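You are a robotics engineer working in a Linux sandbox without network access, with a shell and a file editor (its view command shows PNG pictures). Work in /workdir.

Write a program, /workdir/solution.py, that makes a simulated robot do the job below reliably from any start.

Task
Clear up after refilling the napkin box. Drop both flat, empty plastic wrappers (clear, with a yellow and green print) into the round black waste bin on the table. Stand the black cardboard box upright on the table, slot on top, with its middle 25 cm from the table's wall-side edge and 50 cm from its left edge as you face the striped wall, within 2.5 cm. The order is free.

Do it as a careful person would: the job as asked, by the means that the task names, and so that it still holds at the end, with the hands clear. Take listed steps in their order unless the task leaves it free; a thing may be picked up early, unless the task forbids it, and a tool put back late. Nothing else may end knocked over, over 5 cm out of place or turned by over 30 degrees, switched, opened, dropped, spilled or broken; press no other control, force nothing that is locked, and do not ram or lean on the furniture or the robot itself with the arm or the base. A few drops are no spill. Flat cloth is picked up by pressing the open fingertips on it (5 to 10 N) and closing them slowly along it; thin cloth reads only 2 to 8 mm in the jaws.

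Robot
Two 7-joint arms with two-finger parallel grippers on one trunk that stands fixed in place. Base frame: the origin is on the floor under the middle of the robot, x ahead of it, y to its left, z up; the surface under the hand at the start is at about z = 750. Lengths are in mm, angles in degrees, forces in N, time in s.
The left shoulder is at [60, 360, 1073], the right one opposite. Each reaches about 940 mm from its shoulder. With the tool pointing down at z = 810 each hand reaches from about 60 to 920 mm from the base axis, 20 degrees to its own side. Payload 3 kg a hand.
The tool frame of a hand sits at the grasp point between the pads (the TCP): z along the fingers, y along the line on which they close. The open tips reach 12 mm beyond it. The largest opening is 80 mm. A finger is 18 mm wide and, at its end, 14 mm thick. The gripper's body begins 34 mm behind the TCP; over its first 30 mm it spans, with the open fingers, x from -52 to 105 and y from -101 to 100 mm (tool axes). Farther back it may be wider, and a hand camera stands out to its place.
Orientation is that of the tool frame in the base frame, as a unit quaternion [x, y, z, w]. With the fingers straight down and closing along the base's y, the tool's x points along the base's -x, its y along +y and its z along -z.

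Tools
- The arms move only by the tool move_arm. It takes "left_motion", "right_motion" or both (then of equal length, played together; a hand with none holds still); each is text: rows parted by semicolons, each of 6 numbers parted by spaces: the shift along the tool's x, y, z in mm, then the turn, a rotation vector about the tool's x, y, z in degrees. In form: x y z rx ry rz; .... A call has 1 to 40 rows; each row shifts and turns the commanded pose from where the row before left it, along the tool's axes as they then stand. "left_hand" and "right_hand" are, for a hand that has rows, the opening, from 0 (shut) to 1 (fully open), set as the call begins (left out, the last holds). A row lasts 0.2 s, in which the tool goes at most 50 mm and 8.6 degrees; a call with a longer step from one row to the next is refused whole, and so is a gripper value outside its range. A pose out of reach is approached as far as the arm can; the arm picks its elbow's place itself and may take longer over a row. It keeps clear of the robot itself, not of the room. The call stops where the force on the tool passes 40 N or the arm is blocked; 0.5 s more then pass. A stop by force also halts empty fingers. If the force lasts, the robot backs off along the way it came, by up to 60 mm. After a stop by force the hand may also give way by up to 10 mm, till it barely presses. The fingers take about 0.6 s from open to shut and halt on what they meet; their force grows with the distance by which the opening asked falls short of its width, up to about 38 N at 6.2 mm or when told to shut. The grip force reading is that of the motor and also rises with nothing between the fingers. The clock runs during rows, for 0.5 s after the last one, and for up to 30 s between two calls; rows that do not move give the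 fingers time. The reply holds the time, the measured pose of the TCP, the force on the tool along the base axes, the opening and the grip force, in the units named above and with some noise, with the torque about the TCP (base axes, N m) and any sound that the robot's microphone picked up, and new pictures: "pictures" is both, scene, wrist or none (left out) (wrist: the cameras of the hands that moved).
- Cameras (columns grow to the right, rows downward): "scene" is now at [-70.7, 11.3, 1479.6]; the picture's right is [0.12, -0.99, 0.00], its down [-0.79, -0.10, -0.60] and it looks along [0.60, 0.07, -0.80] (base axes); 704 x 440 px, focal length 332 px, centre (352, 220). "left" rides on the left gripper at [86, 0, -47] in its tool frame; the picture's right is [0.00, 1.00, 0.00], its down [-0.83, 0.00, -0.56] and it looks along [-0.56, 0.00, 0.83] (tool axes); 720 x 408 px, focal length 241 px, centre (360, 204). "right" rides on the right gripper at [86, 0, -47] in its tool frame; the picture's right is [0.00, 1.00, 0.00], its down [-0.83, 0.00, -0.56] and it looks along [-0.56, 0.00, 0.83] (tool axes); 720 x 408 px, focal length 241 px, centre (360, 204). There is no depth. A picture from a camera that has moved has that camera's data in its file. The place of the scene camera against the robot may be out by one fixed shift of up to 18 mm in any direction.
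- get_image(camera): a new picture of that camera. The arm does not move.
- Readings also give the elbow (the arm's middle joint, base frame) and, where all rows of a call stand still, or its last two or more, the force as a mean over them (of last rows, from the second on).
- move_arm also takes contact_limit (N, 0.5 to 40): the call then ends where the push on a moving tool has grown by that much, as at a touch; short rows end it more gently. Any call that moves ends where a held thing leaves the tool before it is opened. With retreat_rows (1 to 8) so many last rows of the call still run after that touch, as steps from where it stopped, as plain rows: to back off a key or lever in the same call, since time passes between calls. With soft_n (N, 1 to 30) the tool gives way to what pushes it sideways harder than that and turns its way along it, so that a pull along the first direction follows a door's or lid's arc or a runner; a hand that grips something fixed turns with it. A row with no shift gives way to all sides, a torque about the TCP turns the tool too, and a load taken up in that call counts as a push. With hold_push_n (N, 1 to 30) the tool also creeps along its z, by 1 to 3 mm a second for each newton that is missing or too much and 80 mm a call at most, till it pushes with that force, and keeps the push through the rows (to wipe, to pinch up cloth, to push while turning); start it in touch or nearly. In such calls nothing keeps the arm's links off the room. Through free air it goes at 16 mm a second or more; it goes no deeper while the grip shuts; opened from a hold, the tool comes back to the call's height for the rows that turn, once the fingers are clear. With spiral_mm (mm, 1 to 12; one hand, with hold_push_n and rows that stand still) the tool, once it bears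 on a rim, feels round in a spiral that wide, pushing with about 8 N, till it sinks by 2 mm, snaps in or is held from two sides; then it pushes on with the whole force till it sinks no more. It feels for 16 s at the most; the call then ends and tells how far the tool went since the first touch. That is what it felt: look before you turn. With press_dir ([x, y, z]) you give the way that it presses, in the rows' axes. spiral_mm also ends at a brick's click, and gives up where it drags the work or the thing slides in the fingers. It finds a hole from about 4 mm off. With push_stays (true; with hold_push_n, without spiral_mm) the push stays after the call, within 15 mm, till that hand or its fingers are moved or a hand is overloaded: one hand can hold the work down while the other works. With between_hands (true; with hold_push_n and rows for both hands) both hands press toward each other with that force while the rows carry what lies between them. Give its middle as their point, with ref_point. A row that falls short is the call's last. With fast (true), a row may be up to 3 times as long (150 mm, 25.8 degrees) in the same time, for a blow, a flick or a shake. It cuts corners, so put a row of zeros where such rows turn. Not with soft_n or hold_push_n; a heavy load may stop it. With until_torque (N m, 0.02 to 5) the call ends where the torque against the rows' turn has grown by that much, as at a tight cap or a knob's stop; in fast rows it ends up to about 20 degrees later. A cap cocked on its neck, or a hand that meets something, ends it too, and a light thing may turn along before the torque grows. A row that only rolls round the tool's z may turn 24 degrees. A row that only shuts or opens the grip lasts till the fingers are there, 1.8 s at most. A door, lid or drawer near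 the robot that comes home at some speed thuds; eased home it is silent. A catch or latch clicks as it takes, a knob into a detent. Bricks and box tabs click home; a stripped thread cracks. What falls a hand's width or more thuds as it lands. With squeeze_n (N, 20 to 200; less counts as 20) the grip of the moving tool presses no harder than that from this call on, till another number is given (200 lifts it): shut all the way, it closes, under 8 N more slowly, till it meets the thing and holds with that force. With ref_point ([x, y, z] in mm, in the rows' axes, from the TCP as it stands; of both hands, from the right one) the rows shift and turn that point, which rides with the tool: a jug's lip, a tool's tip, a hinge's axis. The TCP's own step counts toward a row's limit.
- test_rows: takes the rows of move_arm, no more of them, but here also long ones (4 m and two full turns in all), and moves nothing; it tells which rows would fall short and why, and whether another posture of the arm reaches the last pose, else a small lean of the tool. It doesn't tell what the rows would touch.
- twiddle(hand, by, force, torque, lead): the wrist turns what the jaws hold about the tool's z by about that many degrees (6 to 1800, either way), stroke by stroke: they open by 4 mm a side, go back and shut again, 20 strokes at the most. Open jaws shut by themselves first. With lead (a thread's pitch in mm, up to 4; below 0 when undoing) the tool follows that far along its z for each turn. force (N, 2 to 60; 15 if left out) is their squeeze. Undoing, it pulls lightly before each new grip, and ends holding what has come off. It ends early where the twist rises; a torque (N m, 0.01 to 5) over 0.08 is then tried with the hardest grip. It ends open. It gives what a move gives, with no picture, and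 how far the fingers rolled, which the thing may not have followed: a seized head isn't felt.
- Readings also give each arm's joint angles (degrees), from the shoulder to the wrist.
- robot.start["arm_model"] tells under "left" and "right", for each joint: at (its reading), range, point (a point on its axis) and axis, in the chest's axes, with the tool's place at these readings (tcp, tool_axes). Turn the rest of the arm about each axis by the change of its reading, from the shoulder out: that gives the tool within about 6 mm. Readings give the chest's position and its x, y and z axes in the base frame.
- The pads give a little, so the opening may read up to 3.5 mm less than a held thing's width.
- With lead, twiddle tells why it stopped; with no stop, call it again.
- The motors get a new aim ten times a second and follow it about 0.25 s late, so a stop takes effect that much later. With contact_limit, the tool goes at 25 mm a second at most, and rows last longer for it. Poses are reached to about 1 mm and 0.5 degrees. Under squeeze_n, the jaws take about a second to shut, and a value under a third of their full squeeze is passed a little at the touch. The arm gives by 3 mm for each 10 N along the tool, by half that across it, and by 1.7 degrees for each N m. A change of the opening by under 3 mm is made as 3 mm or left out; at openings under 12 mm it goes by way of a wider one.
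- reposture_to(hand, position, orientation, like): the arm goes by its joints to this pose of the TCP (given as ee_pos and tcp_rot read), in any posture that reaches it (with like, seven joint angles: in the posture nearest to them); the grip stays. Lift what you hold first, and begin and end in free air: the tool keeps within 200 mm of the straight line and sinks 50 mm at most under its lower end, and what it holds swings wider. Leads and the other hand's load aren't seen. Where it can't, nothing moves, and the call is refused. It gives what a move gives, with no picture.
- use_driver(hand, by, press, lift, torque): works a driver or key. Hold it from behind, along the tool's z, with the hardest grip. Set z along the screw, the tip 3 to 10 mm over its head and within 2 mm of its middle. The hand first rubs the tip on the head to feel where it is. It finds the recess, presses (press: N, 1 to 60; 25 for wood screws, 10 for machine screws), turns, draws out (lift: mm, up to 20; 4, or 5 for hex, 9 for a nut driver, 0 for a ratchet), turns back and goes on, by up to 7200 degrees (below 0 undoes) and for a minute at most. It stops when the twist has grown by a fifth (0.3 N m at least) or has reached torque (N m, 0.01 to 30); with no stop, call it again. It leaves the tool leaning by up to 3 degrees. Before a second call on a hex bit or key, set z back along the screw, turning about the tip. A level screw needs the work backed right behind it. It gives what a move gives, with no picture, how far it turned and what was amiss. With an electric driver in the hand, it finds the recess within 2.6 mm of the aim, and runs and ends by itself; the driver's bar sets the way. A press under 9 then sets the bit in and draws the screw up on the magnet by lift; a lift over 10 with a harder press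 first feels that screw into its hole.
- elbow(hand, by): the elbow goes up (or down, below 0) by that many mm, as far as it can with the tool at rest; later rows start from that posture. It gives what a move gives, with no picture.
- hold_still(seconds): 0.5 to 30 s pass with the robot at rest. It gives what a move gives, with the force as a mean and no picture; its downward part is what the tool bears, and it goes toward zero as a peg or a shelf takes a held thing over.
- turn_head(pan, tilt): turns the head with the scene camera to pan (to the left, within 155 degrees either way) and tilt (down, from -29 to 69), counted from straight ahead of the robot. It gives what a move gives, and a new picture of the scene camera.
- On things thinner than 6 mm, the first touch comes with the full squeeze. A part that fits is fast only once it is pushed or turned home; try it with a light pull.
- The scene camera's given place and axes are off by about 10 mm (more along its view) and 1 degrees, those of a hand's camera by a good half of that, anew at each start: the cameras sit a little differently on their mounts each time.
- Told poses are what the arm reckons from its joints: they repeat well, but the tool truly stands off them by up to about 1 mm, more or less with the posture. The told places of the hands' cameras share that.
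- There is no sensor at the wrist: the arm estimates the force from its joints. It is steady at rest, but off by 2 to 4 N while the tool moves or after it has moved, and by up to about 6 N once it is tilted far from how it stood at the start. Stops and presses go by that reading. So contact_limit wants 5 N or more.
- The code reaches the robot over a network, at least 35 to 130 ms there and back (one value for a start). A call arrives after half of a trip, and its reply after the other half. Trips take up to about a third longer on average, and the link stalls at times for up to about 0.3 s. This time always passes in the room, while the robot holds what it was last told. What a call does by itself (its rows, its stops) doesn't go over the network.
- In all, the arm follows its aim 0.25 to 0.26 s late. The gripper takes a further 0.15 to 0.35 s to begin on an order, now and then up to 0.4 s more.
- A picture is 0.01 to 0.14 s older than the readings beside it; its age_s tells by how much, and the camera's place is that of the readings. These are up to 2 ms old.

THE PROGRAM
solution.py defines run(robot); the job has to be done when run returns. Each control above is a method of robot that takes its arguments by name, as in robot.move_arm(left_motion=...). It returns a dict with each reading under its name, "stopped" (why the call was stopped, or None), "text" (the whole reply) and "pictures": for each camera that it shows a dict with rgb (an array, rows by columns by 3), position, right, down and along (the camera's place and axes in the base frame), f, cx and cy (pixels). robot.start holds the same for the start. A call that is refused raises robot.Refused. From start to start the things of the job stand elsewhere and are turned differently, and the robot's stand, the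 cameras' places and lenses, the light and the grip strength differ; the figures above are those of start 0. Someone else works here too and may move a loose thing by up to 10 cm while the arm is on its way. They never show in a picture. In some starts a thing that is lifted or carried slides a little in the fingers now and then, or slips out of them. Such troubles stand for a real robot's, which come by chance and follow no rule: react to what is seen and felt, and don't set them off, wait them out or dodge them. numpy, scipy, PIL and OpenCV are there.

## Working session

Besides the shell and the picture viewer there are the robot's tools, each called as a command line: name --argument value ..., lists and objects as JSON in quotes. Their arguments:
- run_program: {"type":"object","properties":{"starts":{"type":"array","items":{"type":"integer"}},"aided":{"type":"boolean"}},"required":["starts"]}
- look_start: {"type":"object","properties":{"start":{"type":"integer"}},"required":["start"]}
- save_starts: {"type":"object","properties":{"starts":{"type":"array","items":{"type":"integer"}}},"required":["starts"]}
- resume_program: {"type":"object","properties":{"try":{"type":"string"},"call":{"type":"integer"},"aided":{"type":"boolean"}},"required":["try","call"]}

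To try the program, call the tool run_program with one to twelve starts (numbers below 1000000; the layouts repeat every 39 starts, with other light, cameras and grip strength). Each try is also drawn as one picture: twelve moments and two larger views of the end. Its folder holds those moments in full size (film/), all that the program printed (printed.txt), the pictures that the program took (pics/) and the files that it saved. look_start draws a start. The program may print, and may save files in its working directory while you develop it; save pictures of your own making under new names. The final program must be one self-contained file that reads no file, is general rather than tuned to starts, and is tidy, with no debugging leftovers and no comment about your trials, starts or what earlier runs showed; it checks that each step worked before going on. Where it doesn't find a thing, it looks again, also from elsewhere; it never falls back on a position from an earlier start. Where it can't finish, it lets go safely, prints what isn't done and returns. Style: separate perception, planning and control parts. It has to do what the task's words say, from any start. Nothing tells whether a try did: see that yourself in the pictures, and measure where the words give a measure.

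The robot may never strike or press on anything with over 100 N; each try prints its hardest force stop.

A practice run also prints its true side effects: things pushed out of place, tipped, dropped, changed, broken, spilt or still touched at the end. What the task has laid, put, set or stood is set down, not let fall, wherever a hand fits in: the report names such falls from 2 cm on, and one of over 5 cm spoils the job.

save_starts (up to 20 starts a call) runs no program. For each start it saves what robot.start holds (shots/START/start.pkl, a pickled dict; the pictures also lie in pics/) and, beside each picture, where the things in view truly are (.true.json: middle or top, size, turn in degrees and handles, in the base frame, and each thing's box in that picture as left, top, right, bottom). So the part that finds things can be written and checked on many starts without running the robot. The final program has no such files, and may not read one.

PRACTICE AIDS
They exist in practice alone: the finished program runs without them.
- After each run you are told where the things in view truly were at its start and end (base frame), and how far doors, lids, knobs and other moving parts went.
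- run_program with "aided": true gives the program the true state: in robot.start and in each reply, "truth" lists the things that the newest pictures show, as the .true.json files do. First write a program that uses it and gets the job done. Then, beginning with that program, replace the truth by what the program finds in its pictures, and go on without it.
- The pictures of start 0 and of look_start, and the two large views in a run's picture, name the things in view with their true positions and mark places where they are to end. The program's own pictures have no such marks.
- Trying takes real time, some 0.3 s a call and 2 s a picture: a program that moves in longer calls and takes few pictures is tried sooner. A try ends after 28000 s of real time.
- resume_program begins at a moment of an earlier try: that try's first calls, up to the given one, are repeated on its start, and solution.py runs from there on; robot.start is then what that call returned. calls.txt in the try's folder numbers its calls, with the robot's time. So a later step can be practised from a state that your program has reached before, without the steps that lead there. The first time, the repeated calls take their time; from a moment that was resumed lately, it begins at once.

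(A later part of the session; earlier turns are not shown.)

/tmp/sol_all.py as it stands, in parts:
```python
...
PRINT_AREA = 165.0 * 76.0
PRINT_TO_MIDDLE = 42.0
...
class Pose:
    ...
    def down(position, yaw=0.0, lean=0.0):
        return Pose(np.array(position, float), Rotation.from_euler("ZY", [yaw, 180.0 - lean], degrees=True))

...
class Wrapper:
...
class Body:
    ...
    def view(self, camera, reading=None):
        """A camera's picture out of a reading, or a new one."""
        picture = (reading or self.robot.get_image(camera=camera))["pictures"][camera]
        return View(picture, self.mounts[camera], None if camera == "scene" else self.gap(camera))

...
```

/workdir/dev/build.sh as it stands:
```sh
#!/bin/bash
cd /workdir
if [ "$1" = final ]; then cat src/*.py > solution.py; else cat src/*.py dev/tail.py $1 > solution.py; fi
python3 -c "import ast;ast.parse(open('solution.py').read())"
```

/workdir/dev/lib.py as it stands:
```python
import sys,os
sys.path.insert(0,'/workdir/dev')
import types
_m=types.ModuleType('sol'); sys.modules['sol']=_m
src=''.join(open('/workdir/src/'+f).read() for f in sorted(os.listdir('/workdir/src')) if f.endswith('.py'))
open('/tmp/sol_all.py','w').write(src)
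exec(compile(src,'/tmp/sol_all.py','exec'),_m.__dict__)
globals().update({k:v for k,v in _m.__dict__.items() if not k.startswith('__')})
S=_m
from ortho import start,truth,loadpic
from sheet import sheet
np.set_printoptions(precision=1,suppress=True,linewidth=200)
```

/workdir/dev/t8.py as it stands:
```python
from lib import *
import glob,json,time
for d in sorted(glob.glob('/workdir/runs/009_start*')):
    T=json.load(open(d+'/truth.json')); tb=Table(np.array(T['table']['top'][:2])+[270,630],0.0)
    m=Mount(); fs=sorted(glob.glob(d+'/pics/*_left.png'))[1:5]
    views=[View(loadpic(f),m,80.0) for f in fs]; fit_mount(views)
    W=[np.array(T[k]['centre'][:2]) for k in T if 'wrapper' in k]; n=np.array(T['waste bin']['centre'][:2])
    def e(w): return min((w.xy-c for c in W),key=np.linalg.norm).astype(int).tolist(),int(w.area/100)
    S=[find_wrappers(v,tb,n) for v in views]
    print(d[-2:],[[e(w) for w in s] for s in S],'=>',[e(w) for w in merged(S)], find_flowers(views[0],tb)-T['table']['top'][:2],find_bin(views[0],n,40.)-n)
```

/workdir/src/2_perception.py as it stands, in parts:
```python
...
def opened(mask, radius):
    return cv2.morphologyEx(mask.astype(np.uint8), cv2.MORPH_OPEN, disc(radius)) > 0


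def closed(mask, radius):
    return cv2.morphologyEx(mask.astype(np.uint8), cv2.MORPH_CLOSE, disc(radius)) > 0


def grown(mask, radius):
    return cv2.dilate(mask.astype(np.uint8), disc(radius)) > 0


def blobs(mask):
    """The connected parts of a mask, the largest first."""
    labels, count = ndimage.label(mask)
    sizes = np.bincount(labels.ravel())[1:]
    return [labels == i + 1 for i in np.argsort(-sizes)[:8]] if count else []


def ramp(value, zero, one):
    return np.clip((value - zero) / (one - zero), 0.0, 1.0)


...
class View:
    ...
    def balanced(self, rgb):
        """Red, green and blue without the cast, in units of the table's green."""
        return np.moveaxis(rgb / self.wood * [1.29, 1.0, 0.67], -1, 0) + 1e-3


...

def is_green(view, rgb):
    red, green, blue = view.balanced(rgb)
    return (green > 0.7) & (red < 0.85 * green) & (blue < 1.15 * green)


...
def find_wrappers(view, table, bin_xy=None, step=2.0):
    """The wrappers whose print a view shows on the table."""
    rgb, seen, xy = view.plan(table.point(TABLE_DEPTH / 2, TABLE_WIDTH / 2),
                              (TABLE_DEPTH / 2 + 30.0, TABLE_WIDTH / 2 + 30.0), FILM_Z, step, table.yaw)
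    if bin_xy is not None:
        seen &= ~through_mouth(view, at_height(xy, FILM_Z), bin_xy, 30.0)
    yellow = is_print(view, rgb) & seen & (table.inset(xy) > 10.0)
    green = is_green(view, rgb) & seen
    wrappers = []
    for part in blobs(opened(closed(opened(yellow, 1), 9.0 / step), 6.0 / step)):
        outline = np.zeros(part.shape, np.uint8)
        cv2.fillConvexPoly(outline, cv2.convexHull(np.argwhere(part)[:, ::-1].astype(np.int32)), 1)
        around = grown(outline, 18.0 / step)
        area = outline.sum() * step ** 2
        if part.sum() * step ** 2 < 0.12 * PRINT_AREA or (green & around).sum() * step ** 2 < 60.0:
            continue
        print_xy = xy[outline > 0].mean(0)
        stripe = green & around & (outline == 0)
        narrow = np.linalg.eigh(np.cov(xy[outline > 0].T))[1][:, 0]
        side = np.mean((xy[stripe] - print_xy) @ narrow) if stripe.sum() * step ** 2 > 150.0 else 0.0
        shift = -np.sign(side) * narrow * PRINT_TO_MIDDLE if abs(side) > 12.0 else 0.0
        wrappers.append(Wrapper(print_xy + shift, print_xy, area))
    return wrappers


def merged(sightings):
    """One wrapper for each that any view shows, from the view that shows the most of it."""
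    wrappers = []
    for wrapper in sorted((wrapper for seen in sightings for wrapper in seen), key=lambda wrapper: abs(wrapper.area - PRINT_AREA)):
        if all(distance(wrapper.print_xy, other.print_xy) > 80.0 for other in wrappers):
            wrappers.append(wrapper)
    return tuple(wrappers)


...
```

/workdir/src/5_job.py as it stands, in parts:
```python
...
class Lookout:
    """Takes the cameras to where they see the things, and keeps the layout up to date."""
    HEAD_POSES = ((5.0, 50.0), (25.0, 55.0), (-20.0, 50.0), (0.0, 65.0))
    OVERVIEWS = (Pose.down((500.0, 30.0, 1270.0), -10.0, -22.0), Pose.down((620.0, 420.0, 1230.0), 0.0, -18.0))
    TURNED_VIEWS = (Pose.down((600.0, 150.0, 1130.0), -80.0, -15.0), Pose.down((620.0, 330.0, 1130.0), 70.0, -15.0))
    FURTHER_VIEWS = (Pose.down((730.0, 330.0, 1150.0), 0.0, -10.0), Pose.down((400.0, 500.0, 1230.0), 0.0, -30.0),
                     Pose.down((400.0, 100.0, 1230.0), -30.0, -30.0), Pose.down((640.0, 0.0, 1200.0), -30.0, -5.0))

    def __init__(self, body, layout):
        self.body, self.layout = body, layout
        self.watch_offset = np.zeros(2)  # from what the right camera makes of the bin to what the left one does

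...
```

View /workdir/view/a.png

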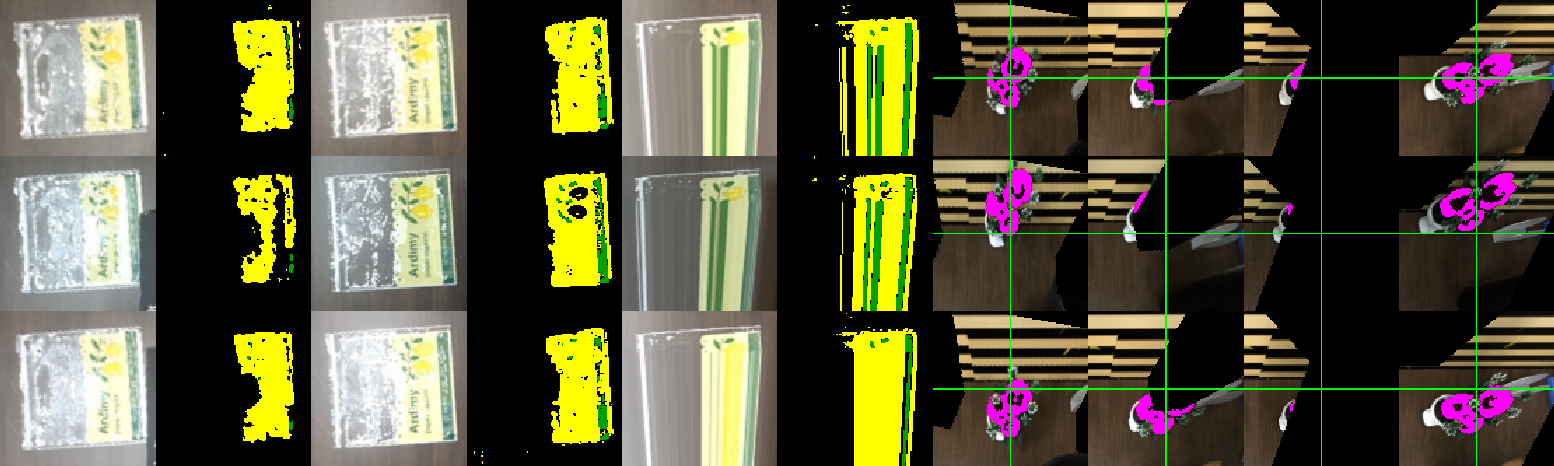

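```bash
cd /workdir && python3 - <<'EOF'
p='src/2_perception.py'; s=open(p).read()
s=s.replace('''def is_green(view, rgb):
    red, green, blue = view.balanced(rgb)
    return (green > 0.7) & (red < 0.85 * green) & (blue < 1.15 * green)
''','''def greenness(view, rgb):
    red, green, blue = view.balanced(rgb)
    return ramp(red / green, 0.98, 0.85) * ramp(blue / green, 1.15, 1.0) * (green > 0.7)
''')
a=s.index("    green = is_green(view, rgb) & seen"); b=s.index("def merged(")
s=s[:a]+'''    green = greenness(view, rgb) * seen
    wrappers = []
    for part in blobs(opened(closed(opened(yellow, 1), 9.0 / step), 6.0 / step)):
        outline = np.zeros(part.shape, np.uint8)
        cv2.fillConvexPoly(outline, cv2.convexHull(np.argwhere(part)[:, ::-1].astype(np.int32)), 1)
        around = grown(outline, 18.0 / step)
        if part.sum() * step ** 2 < 0.12 * PRINT_AREA or green[around].sum() * step ** 2 < 60.0:
            continue
        print_xy = xy[outline > 0].mean(0)
        narrow = np.linalg.eigh(np.cov(xy[outline > 0].T))[1][:, 0]
        across = (xy[around] - print_xy) @ narrow
        stripes = [max(green[around][np.abs(side * across - out) < 5.0].sum() for out in (30.0, 35.0, 40.0, 45.0))
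                   for side in (-1, 1)]
        whole = 0.6 * PRINT_AREA < outline.sum() * step ** 2 < 1.5 * PRINT_AREA
        to_clear_half = int(stripes[0] > 2.0 * stripes[1]) - int(stripes[1] > 2.0 * stripes[0]) if whole else 0
        wrappers.append(Wrapper(print_xy + to_clear_half * PRINT_TO_MIDDLE * narrow, print_xy, outline.sum() * step ** 2))
    return wrappers


'''+s[b:]
open(p,'w').write(s)
p='src/5_job.py'; s=open(p).read()
s=s.replace("Pose.down((620.0, 420.0, 1230.0), 0.0, -18.0)","Pose.down((600.0, 400.0, 1230.0), 0.0, -22.0)")
open(p,'w').write(s)
EOF
dev/build.sh; cd dev; python3 t8.py | cut -c1-230
```

```text
39 [[([6, 3], 141), ([4, -1], 128)], [([43, -61], 21)], [([2, -6], 142), ([1, 5], 136)], [([11, 7], 230), ([65, -39], 40)]] => [([4, -1], 128), ([1, 5], 136)] [114.  -60.4] [  4. -15.]
41 [[([5, 0], 142), ([11, 8], 85)], [([5, -64], 92), ([41, -40], 59)], [([2, -6], 145), ([1, 3], 137)], [([-2, -3], 126), ([66, -43], 28)]] => [([-2, -3], 126), ([2, -6], 145)] [ 76.6 -60.5] [ 9. -1.]
44 [[([2, 6], 129), ([4, 0], 117)], [([40, -57], 23)], [([0, 8], 132), ([2, -2], 123)], [([6, 5], 218), ([59, -41], 39)]] => [([2, -2], 123), ([2, 6], 129)] [159.5 -99.5] [-7. -6.]
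47 [[([6, 1], 135), ([15, -1], 112)], [([9, -62], 94), ([44, -37], 58)], [([5, -5], 140), ([1, 3], 129)], [([-9, -4], 151), ([65, -37], 29)]] => [([1, 3], 129), ([15, -1], 112)] [196.3 -57.8] [ 13. -10.]
50 [[([5, 4], 139), ([0, 0], 120)], [], [([1, 10], 134), ([-1, -5], 137)], [([-1, 3], 126), ([68, -41], 25)]] => [([-1, 3], 126), ([0, 0], 120)] [ 59.6 -62.1] [ 5. -1.]
53 [[([5, 3], 147), ([7, -2], 138)], [], [([2, 6], 137), ([-1, -7], 136)], [([-2, 3], 142), ([64, -44], 35)]] => [([-1, -7], 136), ([2, 6], 137)] [ 79.8 -62.1] [0. 3.]
56 [[([4, 1], 136), ([4, -3], 117)], [([42, -62], 19)], [([1, 4], 135), ([1, -8], 138)], [([-4, -1], 130), ([67, -38], 29)]] => [([-4, -1], 130), ([4, -3], 117)] [ 56.3 -61.3] [ -3. -12.]
59 [[([6, 2], 142), ([9, -4], 138)], [], [([2, 4], 140), ([-1, -8], 136)], [([-3, 1], 148), ([24, -8], 87)]] => [([-1, -8], 136), ([2, 4], 140)] [162.7 -90.7] [12. -4.]
```

```bash
cd /workdir && ls && ls src dev exp runs && wc -l src/*.py solution.py && cat dev/build.sh dev/tail.py
```

```text
dev
exp
pics
runs
shots
solution.py
src
start0
view
dev:
avgbox.py
base.py
build.sh
lib.py
ortho.py
p0.py
sheet.py
t1.py
t2.py
t3.py
t4.py
t5.py
t6.py
t7.py
t8.py
t9.py
tail.py

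exp:
e1.py
e2.py
e3.py
e4.py
e5.py

runs:
003_start0
004_start1
004_start2
004_start3
004_start4
004_start5
004_start6
005_start10
005_start11
005_start12
005_start7
005_start8
005_start9
006_start0
007_start0
008_start0
009_start39
009_start41
009_start44
009_start47
009_start50
009_start53
009_start56
009_start59
010_start59
011_start59
012_start22

src:
1_head.py
2_perception.py
3_planning.py
4_control.py
5_job.py
   127 src/1_head.py
   438 src/2_perception.py
   190 src/3_planning.py
    89 src/4_control.py
   292 src/5_job.py
  1180 solution.py
  2316 total
#!/bin/bash
cd /workdir
if [ "$1" = final ]; then cat src/*.py > solution.py; else cat src/*.py dev/tail.py $1 > solution.py; fi
python3 -c "import ast;ast.parse(open('solution.py').read())"


# ---------------- development hooks ----------------
import time as _time, pickle as _pickle
def _log(*a):
    with open('log.txt','a') as f: print(*a,file=f)
np.set_printoptions(precision=1,suppress=True,linewidth=250)
_truth={}
class _Spy:
    def __init__(s,r): s._r=r; s.start=r.start; s.Refused=r.Refused; s.n=0; s.note(r.start)
    def note(s,rep):
        for t in rep.get('truth') or []:
            old=_truth.get(t['name'])
            if old and 'centre' in t and 'napkin'!=t['name'][-6:] and np.linalg.norm(np.subtract(old['centre'],t['centre']))>3: _log('      TRUTH',t['name'],t['centre'],t.get('yaw',''),t.get('tilt',''),t.get('foot_top_z',t.get('top_z','')))
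            if not old or 'centre' not in t or np.linalg.norm(np.subtract(old['centre'],t['centre']))>3: _truth[t['name']]=t
    def __getattr__(s,name):
        f=getattr(s._r,name)
        def call(**kw):
            s.n+=1; rep=f(**kw)
            h='right' if 'right_motion' in kw else 'left'
            o={k:v for k,v in kw.items() if 'motion' not in k}
            if name=='move_arm':
                st=rep['stopped']
                _log(f"  {s.n} t{rep['t']} {h}",rep[h+'_ee_pos'],'F',rep[h+'_ft_force'],'gap',rep[h+'_finger_gap'],'q46',rep[h+'_joint angles'][3:6],o,(st or '')[:110],[l for l in rep['text'].split('\n') if 'sound' in l or 'heard' in l or 'short' in l or 'reach' in l] or '')
            else: _log(f"  {s.n} {name}",o)
            s.note(rep); return rep
        return call
def _wrap(cls,name,after=None):
    f=getattr(cls,name)
    def g(self,*a,**k):
        _log('>',name); t=_time.process_time()
        try: r=f(self,*a,**k)
        except Trouble as e: _log('!',name,e); raise
        _log('<',name,'cpu %.1f'%(_time.process_time()-t),after(self,r) if after else ''); return r
    setattr(cls,name,g)
def _lay(j,r):
    L=j.layout
    return f"goal {L.table and L.table.goal} yaw {L.table and round(L.table.yaw,2)} box {L.box and (L.box.xy,round(float(L.box.yaw),1))} bin {L.bin} off {j.watch_offset} fl {L.flowers} wr {[(w.xy,int(w.area)) for w in L.wrappers]}".replace('array','')
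_wrap(Lookout,'survey',_lay); _wrap(Lookout,'measure_table',lambda j,r:np.round(j.body.mounts['left'].error,2).tolist())
_wrap(Job,'hover_over_slot',lambda j,r:(r,j.layout.box)); _wrap(Job,'slide_box'); _wrap(Job,'pinch'); _wrap(Job,'bin_wrapper'); _wrap(Job,'push_into_bin')
_wrap(Job,'hover_over_wrapper',lambda j,r:r[1]); _wrap(Lookout,'watch_bin',lambda j,r:j.layout.bin); _wrap(Lookout,'height_in_bin',lambda j,r:r)
_run=run
def run(robot):
    _run(_Spy(robot))
```

```bash
cd /workdir && cat src/1_head.py src/2_perception.py | head -520
```

```text
"""Clear the table: the two wrappers into the waste bin, the slotted box onto its place.

The left hand does the work; the right one stands aside and watches the bin.
Lengths are in mm, angles in degrees, forces in N, all in the base frame.
"""
from dataclasses import dataclass
from itertools import combinations, product

import cv2
import numpy as np
from scipy import ndimage, optimize
from scipy.spatial.transform import Rotation

# The job
FROM_WALL_EDGE = 250.0
FROM_LEFT_EDGE = 500.0
PLACE_TOLERANCE = 25.0

# The things
TABLE_Z = 750.0
TABLE_DEPTH, TABLE_WIDTH = 770.0, 1260.0
BOX_HALF = np.array([89.0, 64.0])
BOX_TOP = TABLE_Z + 82.0
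BIN_TOP = TABLE_Z + 265.0
BIN_RADIUS, BIN_FOOT_RADIUS = 122.0, 90.0
FILM_Z = TABLE_Z + 7.0
PRINT_AREA = 165.0 * 76.0
PRINT_TO_MIDDLE = 42.0
FLOWERS_Z, FLOWERS_TOP = TABLE_Z + 155.0, TABLE_Z + 240.0
FLOWERS_RADIUS, POT_RADIUS = 95.0, 65.0

# The robot
SHOULDERS = {"left": np.array([60.0, 360.0, 1073.0]), "right": np.array([60.0, -360.0, 1073.0])}
FULL_OPENING = 80.0
TIP_LENGTH, TIP_THICKNESS = 12.0, 14.0
CAMERA_IN_TOOL = np.array([86.0, 0.0, -47.0])
CAMERA_AXES_IN_TOOL = np.array([[0.0, -0.83, -0.56], [1.0, 0.0, 0.0], [0.0, -0.56, 0.83]])


def turn2(degrees):
    c, s = np.cos(np.radians(degrees)), np.sin(np.radians(degrees))
    return np.array([[c, -s], [s, c]])


def heading(vector):
    return float(np.degrees(np.arctan2(vector[1], vector[0])))


def wrapped(degrees, period=360.0):
    return (degrees + period / 2) % period - period / 2


def distance(a, b):
    return float(np.linalg.norm(np.asarray(a)[:2] - np.asarray(b)[:2]))


def at_height(xy, z):
    xy = np.asarray(xy, float)[..., :2]
    return np.concatenate([xy, np.full(xy.shape[:-1] + (1,), float(z))], -1)


@dataclass
class Pose:
    """A place of the TCP. At yaw 0 the jaws close along y; a lean tips the fingers toward the yaw."""
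    position: np.ndarray
    rotation: Rotation

    @staticmethod
    def down(position, yaw=0.0, lean=0.0):
        return Pose(np.array(position, float), Rotation.from_euler("ZY", [yaw, 180.0 - lean], degrees=True))

    def at(self, xy=None, z=None):
        return Pose(at_height(self.position if xy is None else xy, self.position[2] if z is None else z), self.rotation)

    def raised(self, by):
        return self.at(z=self.position[2] + by)

    def points(self, local):
        return self.position + self.rotation.apply(local)


@dataclass
class Table:
    corner: np.ndarray  # where the wall-side edge meets the left edge
    yaw: float

    def point(self, from_wall, from_left):
        return self.corner - turn2(self.yaw) @ [from_wall, from_left]

    def inset(self, xy):
        """How far points lie inside the nearest edge (below 0: off the table)."""
        local = (self.corner - np.asarray(xy)[..., :2]) @ turn2(self.yaw)
        return np.minimum(local, [TABLE_DEPTH, TABLE_WIDTH] - local).min(-1)

    @property
    def goal(self):
        return self.point(FROM_WALL_EDGE, FROM_LEFT_EDGE)


@dataclass
class Box:
    xy: np.ndarray
    yaw: float  # of the long axis, away from the end flap

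    def point(self, local):
        return self.xy + np.asarray(local, float) @ turn2(self.yaw).T


@dataclass
class Wrapper:
    xy: np.ndarray
    print_xy: np.ndarray
    area: float


@dataclass
class Layout:
    """What was last seen."""
    table: Table = None
    box: Box = None
    bin: np.ndarray = None
    flowers: np.ndarray = None
    wrappers: tuple = ()


class Trouble(Exception):
    """A step did not work out."""


# ======================================================================================
# Perception
# ======================================================================================

def lattice(half, step):
    n = np.round(np.broadcast_to(half, 2) / step).astype(int)
    return np.dstack(np.meshgrid(np.arange(-n[0], n[0] + 1), np.arange(-n[1], n[1] + 1), indexing="ij")) * float(step)


def disc(radius):
    size = 2 * max(1, int(round(radius))) + 1
    return cv2.getStructuringElement(cv2.MORPH_ELLIPSE, (size, size))


def opened(mask, radius):
    return cv2.morphologyEx(mask.astype(np.uint8), cv2.MORPH_OPEN, disc(radius)) > 0


def closed(mask, radius):
    return cv2.morphologyEx(mask.astype(np.uint8), cv2.MORPH_CLOSE, disc(radius)) > 0


def grown(mask, radius):
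    return cv2.dilate(mask.astype(np.uint8), disc(radius)) > 0


def blobs(mask):
    """The connected parts of a mask, the largest first."""
    labels, count = ndimage.label(mask)
    sizes = np.bincount(labels.ravel())[1:]
    return [labels == i + 1 for i in np.argsort(-sizes)[:8]] if count else []


def ramp(value, zero, one):
    return np.clip((value - zero) / (one - zero), 0.0, 1.0)


class Mount:
    """How a camera truly sits: a shift and a turn from its told place, in its own axes."""

    def __init__(self, error=np.zeros(6)):
        self.error = np.array(error, float)

    def correct(self, position, axes):
        return (position + axes @ self.error[:3],
                axes @ Rotation.from_rotvec(self.error[3:], degrees=True).as_matrix())


class View:
    """A picture with its camera; gap is the opening of the fingers that a hand's camera sees."""

    def __init__(self, picture, mount=None, gap=None):
        self.rgb = np.asarray(picture["rgb"], np.float32)
        self.told = (np.asarray(picture["position"], float),
                     np.column_stack([picture[k] for k in ("right", "down", "along")]).astype(float))
        self.f = float(picture["f"])
        self.centre = np.array([picture["cx"], picture["cy"]], float) - 0.5
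        self.mount = mount or Mount()
        self.clear = self._clear_of_fingers(gap)
        self.wood = self._wood_colour()

    @property
    def position(self):
        return self.mount.correct(*self.told)[0]

    def _clear_of_fingers(self, gap):
        clear = np.ones(self.rgb.shape[:2], np.float32)
        for side in (-1, 1) if gap is not None else ():
            corners = np.array([[x, side * (gap / 2 + y), z] for x in (-15, 15)
                                for y, z in ((-5, 15), (20, 15), (-5, -15), (8, -40), (36, -40), (30, -15))])
            local = (corners - CAMERA_IN_TOOL) @ CAMERA_AXES_IN_TOOL
            outline = cv2.convexHull((self.centre + self.f * local[:, :2] / local[:, 2:]).astype(np.int32))
            cv2.fillConvexPoly(clear, outline, 0.0)
        return clear

    def _wood_colour(self):
        """The table's colour in this picture: the yardstick for its exposure and colour cast."""
        rgb, seen, _ = self.plan((560.0, 70.0), (300.0, 560.0), TABLE_Z, 8.0, smooth=False)
        red, green, blue = np.moveaxis(rgb + 1.0, -1, 0)
        brown = seen & (red > 1.08 * green) & (red < 1.6 * green) & (blue < 0.87 * green) & (green > 18) & (green < 140)
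        return np.median(rgb[brown], 0) if brown.sum() > 50 else np.array([63.0, 49.0, 33.0])

    def project(self, points, mount=None):
        position, axes = (mount or self.mount).correct(*self.told)
        local = (np.asarray(points, float) - position) @ axes
        depth = local[..., 2:]
        return np.where(depth > 1, self.centre + self.f * local[..., :2] / np.maximum(depth, 1), -1e4)

    def on_table(self, pixels, mount):
        position, axes = mount.correct(*self.told)
        rays = np.column_stack([(pixels - self.centre) / self.f, np.ones(len(pixels))]) @ axes.T
        return position[:2] + rays[:, :2] * (TABLE_Z - position[2]) / rays[:, 2:]

    def sees(self, points):
        uv = np.round(self.project(points)).astype(int)
        rows, columns = self.clear.shape
        inside = (uv[..., 0] > 0) & (uv[..., 0] < columns - 1) & (uv[..., 1] > 0) & (uv[..., 1] < rows - 1)
        return inside & (self.clear[np.clip(uv[..., 1], 0, rows - 1), np.clip(uv[..., 0], 0, columns - 1)] > 0)

    def smoothed(self, point, step):
        """The picture, blurred so that it can be sampled every step mm around point."""
        pixels = step * self.f / np.linalg.norm(point - self.position)
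        return cv2.GaussianBlur(self.rgb, (0, 0), max(0.5, 0.4 * pixels))

    def sample(self, source, points, mount=None):
        uv = self.project(points, mount).astype(np.float32)
        return cv2.remap(source, uv[..., 0], uv[..., 1], cv2.INTER_LINEAR, borderMode=cv2.BORDER_REPLICATE)

    def plan(self, centre, half, z, step, yaw=0.0, smooth=True):
        """The level plane z as seen from straight above: colours, what is in sight, and the cells' places."""
        xy = lattice(half, step) @ turn2(yaw).T + np.asarray(centre, float)
        source = self.smoothed(at_height(centre, z), step) if smooth else self.rgb
        return self.sample(source, at_height(xy, z)), self.sees(at_height(xy, z)), xy

    def balanced(self, rgb):
        """Red, green and blue without the cast, in units of the table's green."""
        return np.moveaxis(rgb / self.wood * [1.29, 1.0, 0.67], -1, 0) + 1e-3


# ---- colours

def is_wood(view, rgb):
    red, green, blue = view.balanced(rgb)
    return (red - blue > 0.24) & (red - blue < 1.15) & (red - green > 0.25 * (red - blue)) & (green < 1.75)


def is_print(view, rgb):
    red, green, blue = view.balanced(rgb)
    return (green > 2.0) & (red < 1.12 * green) & (red > 0.88 * green) & (blue < 0.84 * green)


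def greenness(view, rgb):
    red, green, blue = view.balanced(rgb)
    return ramp(red / green, 0.98, 0.85) * ramp(blue / green, 1.15, 1.0) * (green > 0.7)


def is_red(view, rgb):
    red, green, blue = view.balanced(rgb)
    return (red > 0.7) & (red > 2.5 * green) & (red > 2.5 * blue)


def blackness(view, rgb):
    red, green, blue = view.balanced(rgb)
    return ramp(green, 1.5, 0.9) * ramp(np.abs(red - blue), 0.36, 0.16)


# ---- the table

def best_line(along, across):
    """The nearly level line across = a + b * along that most points lie on: (a, b, their count)."""
    best = (0.0, 0.0, 0)
    for slope in np.tan(np.radians(np.arange(-15.0, 15.1, 0.5))) if len(along) > 10 else ():
        offsets = np.sort(across - slope * along)
        counts = np.searchsorted(offsets, offsets + 7.0) - np.arange(len(offsets))
        if counts.max() > best[2]:
            best = (offsets[counts.argmax()] + 3.5, slope, int(counts.max()))
    offset, slope, count = best
    for _ in range(2 if count > 10 else 0):
        near = np.abs(across - offset - slope * along) < 5.0
        slope, offset = np.polyfit(along[near], across[near], 1)
    return offset, slope, count


def find_table(views, step=2.0):
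    """The table by its wall-side and left edges: where the wood ends in all the views together."""
    edges = ([], [])
    maps = []
    for view in views:
        rgb, seen, xy = view.plan((680.0, 280.0), (520.0, 640.0), TABLE_Z, step)
        maps.append((opened(is_wood(view, rgb) & seen, 10.0 / step), seen))
    parts = blobs(np.any([wood for wood, _ in maps], 0))
    if not parts:
        return None
    for (wood, seen), axis in product(maps, (0, 1)):
        top, mask, in_sight, places = (np.moveaxis(a, axis, 0) for a in (parts[0], wood & parts[0], seen, xy))
        lanes = np.flatnonzero(mask.any(0))
        last, last_of_all = (len(a) - 1 - a[::-1, lanes].argmax(0) for a in (mask, top))
        ahead = np.minimum(last + np.arange(1, 7)[:, None], len(mask) - 1)
        good = in_sight[ahead, lanes].all(0) & (last + 6 < len(mask)) & ((last_of_all - last) * step < 25.0)
        edges[axis].append(places[last[good], lanes[good]] + np.eye(2)[axis] * step / 2)
    lines = []
    for axis, points in enumerate(map(np.vstack, edges)):
        offset, slope, count = best_line(points[:, 1 - axis], points[:, axis])
        if count * step < 300.0:
            return None
        lines.append(points[np.abs(points[:, axis] - offset - slope * points[:, 1 - axis]) < 6.0])
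    wall, left = lines

    def misfit(p):
        return np.r_[((wall - p[:2]) @ turn2(p[2]))[:, 0], ((left - p[:2]) @ turn2(p[2]))[:, 1]]

    fit = optimize.least_squares(misfit, [wall[:, 0].mean(), left[:, 1].mean(), 0.0])
    return Table(fit.x[:2], fit.x[2]) if np.std(fit.fun) < 5.0 else None


# ---- how a hand's camera sits

def grain(view, step):
    """The fine markings of the bare wood as seen from above (0 elsewhere), and the cells' places."""
    rgb, seen, xy = view.plan((600.0, 230.0), (440.0, 540.0), TABLE_Z, step)
    bare = ~grown(~(closed(is_wood(view, rgb), 1) & seen), 8.0 / step)

    def local_mean(values, width):
        weight = cv2.GaussianBlur(bare.astype(np.float32), (0, 0), width / step)
        return cv2.GaussianBlur(values * bare, (0, 0), width / step) / np.maximum(weight, 1e-3)

    light = np.log(rgb.mean(-1) + 10.0)
    marks = local_mean(light, 1.5) - local_mean(light, 7.0)
    return np.clip(marks / np.sqrt(local_mean(marks ** 2, 30.0) + 1e-6), -3.0, 3.0) * bare, xy


def grain_matches(one, other, size, reach):
    """Patches of one grain map found again in the other: (cell, shift in cells, sharpness of the match)."""
    for row, column in product(*(range(reach, n - size - reach, size * 2 // 3) for n in one.shape)):
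        patch = one[row:row + size, column:column + size]
        around = other[row - reach:row + size + reach, column - reach:column + size + reach]
        if min(np.mean(patch != 0), np.mean(around[reach:-reach, reach:-reach] != 0)) < 0.6:
            continue
        match = cv2.matchTemplate(around, patch, cv2.TM_CCORR_NORMED)
        i, j = np.unravel_index(match.argmax(), match.shape)
        if match[i, j] < 0.4 or not (0 < i < 2 * reach and 0 < j < 2 * reach):
            continue
        near = match[i - 1:i + 2, j - 1:j + 2].astype(float)
        slope = np.array([near[2, 1] - near[0, 1], near[1, 2] - near[1, 0]]) / 2
        twist = (near[0, 2] + near[2, 0] - near[0, 0] - near[2, 2]) / 4
        curve = np.array([[2 * near[1, 1] - near[0, 1] - near[2, 1], twist], [twist, 2 * near[1, 1] - near[1, 0] - near[1, 2]]])
        if np.linalg.eigvalsh(curve)[0] > 1e-3:
            shift = np.array([i, j]) - reach + np.linalg.solve(curve, slope)
            yield (row + size // 2, column + size // 2), shift, np.linalg.cholesky(curve)


def fit_mount(views, step=1.5):
    """Sets the mount shared by the views so that they agree on the wood's grain; tells whether they do."""
    mount, spread = views[0].mount, np.array([6.0, 6.0, 8.0, 0.6, 0.6, 0.6])
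    for reach, slack in ((45.0, 1.0), (9.0, 0.3)):
        maps, pairs = [grain(view, step) for view in views], []
        for (a, (one, xy)), (b, (other, _)) in combinations(zip(views, maps), 2):
            found = list(grain_matches(one, other, int(100.0 / step), int(reach / step)))
            if found:
                cells, shifts, weights = map(np.array, zip(*found))
                places = at_height(xy[tuple(cells.T)], TABLE_Z)
                pairs.append((a, a.project(places), b, b.project(places + at_height(shifts * step, 0.0)), weights))
        if len(pairs) < 3:
            return False

        def misfit(error):
            trial = Mount(error)
            return np.concatenate([np.einsum("ni,nij->nj", a.on_table(in_a, trial) - b.on_table(in_b, trial), weights).ravel()
                                   for a, in_a, b, in_b, weights in pairs] + [0.3 * error / spread])

        for scale in (4.0 * slack, slack):
            fit = optimize.least_squares(misfit, mount.error, loss="cauchy", f_scale=scale, x_scale=spread)
            mount.error = fit.x
    return len(fit.fun) > 80 and np.median(np.abs(fit.fun)) < 0.3


# ---- the box

def box_pattern(step):
    """The box's top with a strip of table round it, as brightness and tealness."""
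    fine = 4
    u, v = np.moveaxis(lattice(np.round((BOX_HALF + 6.0) / step) * step, step / fine), -1, 0)
    pattern = np.zeros(u.shape + (2,), np.float32)
    pattern[:] = (0.25, -0.12)
    for (u0, u1, v0, v1), look in (
            ((-89, 89, -64, 64), (0.0, 0.0)),
            ((-91, -87, -64, 64), (0.75, 0.0)),  # the flap's worn edge
            ((-45.5, 44.5, -18, 18), (0.9, 0.0)),  # the slot's cut rim
            ((-43, 42, -15.5, 15.5), (0.35, 0.0)),
            ((-77, -25, 39, 50), (0.6, 0.0)),  # lines of text
            ((-77, -16, 27, 33), (0.3, 0.35)),
            ((-38, 42, -35, -30), (0.35, 0.0)),
            ((51, 81, -16, -2), (0.95, 0.0)),  # the router's picture
            ((54, 58, -2, 17), (0.6, 0.0)),
            ((74, 78, -2, 17), (0.6, 0.0)),
            ((-87, -40, -61, -51), (0.25, 0.45)),  # the waves
            ((-40, 55, -58, -48), (0.25, 0.45)),
            ((55, 89, -53, -44), (0.25, 0.45))):
        pattern[(u >= u0) & (u <= u1) & (v >= v0) & (v <= v1)] = look
    return cv2.GaussianBlur(pattern, (0, 0), 0.5 * fine)[::fine, ::fine]


def box_features(rgb):
    root = np.sqrt(rgb / 255.0)
    return np.dstack([root.mean(-1), (root[..., 1] + root[..., 2]) / 2 - root[..., 0]]).astype(np.float32)


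def find_box(view, near=(560.0, 70.0), within=(480.0, 640.0), yaws=np.arange(-180.0, 180.0, 7.5)):
    """The slotted top of the box around near, or None."""
    step = 4.0
    pattern = box_pattern(step)
    source = box_features(view.smoothed(at_height(near, BOX_TOP), step))
    best = (-1.0, None)
    for yaw in yaws:
        xy = lattice(np.abs(turn2(yaw)) @ np.broadcast_to(within, 2) + BOX_HALF, step) @ turn2(yaw).T + near
        match = cv2.matchTemplate(view.sample(source, at_height(xy, BOX_TOP)), pattern, cv2.TM_CCOEFF_NORMED)
        middles = xy[pattern.shape[0] // 2:, pattern.shape[1] // 2:][:match.shape[0], :match.shape[1]]
        match[~view.sees(at_height(middles, BOX_TOP)) | (np.abs(middles - near) > within).any(-1)] = -1.0
        peak = np.unravel_index(match.argmax(), match.shape)
        if match[peak] > best[0]:
            best = (match[peak], Box(middles[peak], yaw))
    if best[1] is None:
        return None
    box, score = refine_box(view, best[1])
    return box if score > 0.55 else None


def refine_box(view, box):
    """The pose near box where its top matches best, and how well (1 is a perfect match)."""
    pose = np.r_[box.xy, box.yaw]
    for step in (4.0, 2.0):
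        local = lattice(BOX_HALF + 6.0, step)
        seen = view.sees(at_height(Box(pose[:2], pose[2]).point(local), BOX_TOP))
        if seen.mean() < 0.5:
            return box, 0.0
        source = box_features(view.smoothed(at_height(pose, BOX_TOP), step))
        pattern = box_pattern(step)[seen]
        pattern = (pattern - pattern.mean(0)).ravel()

        def mismatch(p):
            look = view.sample(source, at_height(Box(p[:2], p[2]).point(local), BOX_TOP))[seen]
            look = (look - look.mean(0)).ravel()
            return -look @ pattern / (np.linalg.norm(look) * np.linalg.norm(pattern) + 1e-9)

        fit = optimize.minimize(mismatch, pose, method="Nelder-Mead", options={
            "initial_simplex": pose + np.vstack([np.zeros(3), np.eye(3) * step * 0.7]), "xatol": 0.05, "fatol": 1e-4})
        pose = fit.x
    return Box(pose[:2], wrapped(pose[2])), -fit.fun


# ---- the bin

def find_bin(view, near=(560.0, 70.0), within=(420.0, 620.0)):
    """The middle of the bin's mouth around near, or None."""
    step = 4.0
    rgb, seen, xy = view.plan(near, np.add(np.broadcast_to(within, 2), BIN_RADIUS + 30.0), BIN_TOP, step)
    black = blackness(view, rgb).astype(np.float32)
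    radius = np.linalg.norm(lattice(BIN_RADIUS + 24.0, step), axis=-1)

    def mean_over(low, high):
        ring = ((radius > low) & (radius < high)).astype(np.float32)
        ring /= ring.sum()
        share = cv2.filter2D(seen.astype(np.float32), -1, ring, borderType=cv2.BORDER_CONSTANT)
        return cv2.filter2D(black * seen, -1, ring, borderType=cv2.BORDER_CONSTANT) / np.maximum(share, 0.05), share

    inner, share = mean_over(BIN_RADIUS - 40.0, BIN_RADIUS - 4.0)
    outer, _ = mean_over(BIN_RADIUS + 4.0, BIN_RADIUS + 24.0)
    score = np.where((share > 0.6) & (np.abs(xy - near) <= within).all(-1), 1.5 * inner - outer, -1.0)
    peak = np.unravel_index(score.argmax(), score.shape)
    return refine_bin(view, xy[peak]) if score[peak] > 0.6 else None


def refine_bin(view, middle):
    """The middle near the given one about which most rays cross from the dark mouth onto the rim."""
    angles = np.radians(np.arange(0.0, 360.0, 4.0))
    rays = np.column_stack([np.cos(angles), np.sin(angles)])
    radii = np.arange(-44.0, 44.1, 1.0) + BIN_RADIUS
    points = at_height(middle + rays[:, None] * radii[:, None], BIN_TOP)
    light = np.log(view.sample(view.smoothed(at_height(middle, BIN_TOP), 3.0), points).mean(-1) + 10.0)
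    rise = np.clip(ndimage.gaussian_filter1d(light, 2.5, axis=1, order=1), 0.0, 0.05) * view.sees(points)
    shifts = lattice(26.0, 1.0).reshape(-1, 2)
    columns = np.round(shifts @ rays.T + BIN_RADIUS - 5.0 - radii[0]).astype(int)
    score = ndimage.uniform_filter1d(rise, 9, axis=1)[np.arange(len(rays)), columns].mean(1)
    return middle + shifts[score.argmax()]


# ---- the wrappers and the flowers

def through_mouth(view, points, bin_xy, margin=0.0):
    """Whether the lines of sight to points pass through the bin's mouth."""
    eye = view.position
    share = (BIN_TOP - eye[2]) / (points[..., 2:] - eye[2])
    return np.linalg.norm(eye[:2] + share * (points[..., :2] - eye[:2]) - bin_xy, axis=-1) < BIN_RADIUS + margin


def find_wrappers(view, table, bin_xy=None, step=2.0):
    """The wrappers whose print a view shows on the table."""
    rgb, seen, xy = view.plan(table.point(TABLE_DEPTH / 2, TABLE_WIDTH / 2),
                              (TABLE_DEPTH / 2 + 30.0, TABLE_WIDTH / 2 + 30.0), FILM_Z, step, table.yaw)
    if bin_xy is not None:
        seen &= ~through_mouth(view, at_height(xy, FILM_Z), bin_xy, 30.0)
    yellow = is_print(view, rgb) & seen & (table.inset(xy) > 10.0)
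    green = greenness(view, rgb) * seen
    wrappers = []
    for part in blobs(opened(closed(opened(yellow, 1), 9.0 / step), 6.0 / step)):
        outline = np.zeros(part.shape, np.uint8)
        cv2.fillConvexPoly(outline, cv2.convexHull(np.argwhere(part)[:, ::-1].astype(np.int32)), 1)
        around = grown(outline, 18.0 / step)
        if part.sum() * step ** 2 < 0.12 * PRINT_AREA or green[around].sum() * step ** 2 < 60.0:
            continue
        print_xy = xy[outline > 0].mean(0)
```

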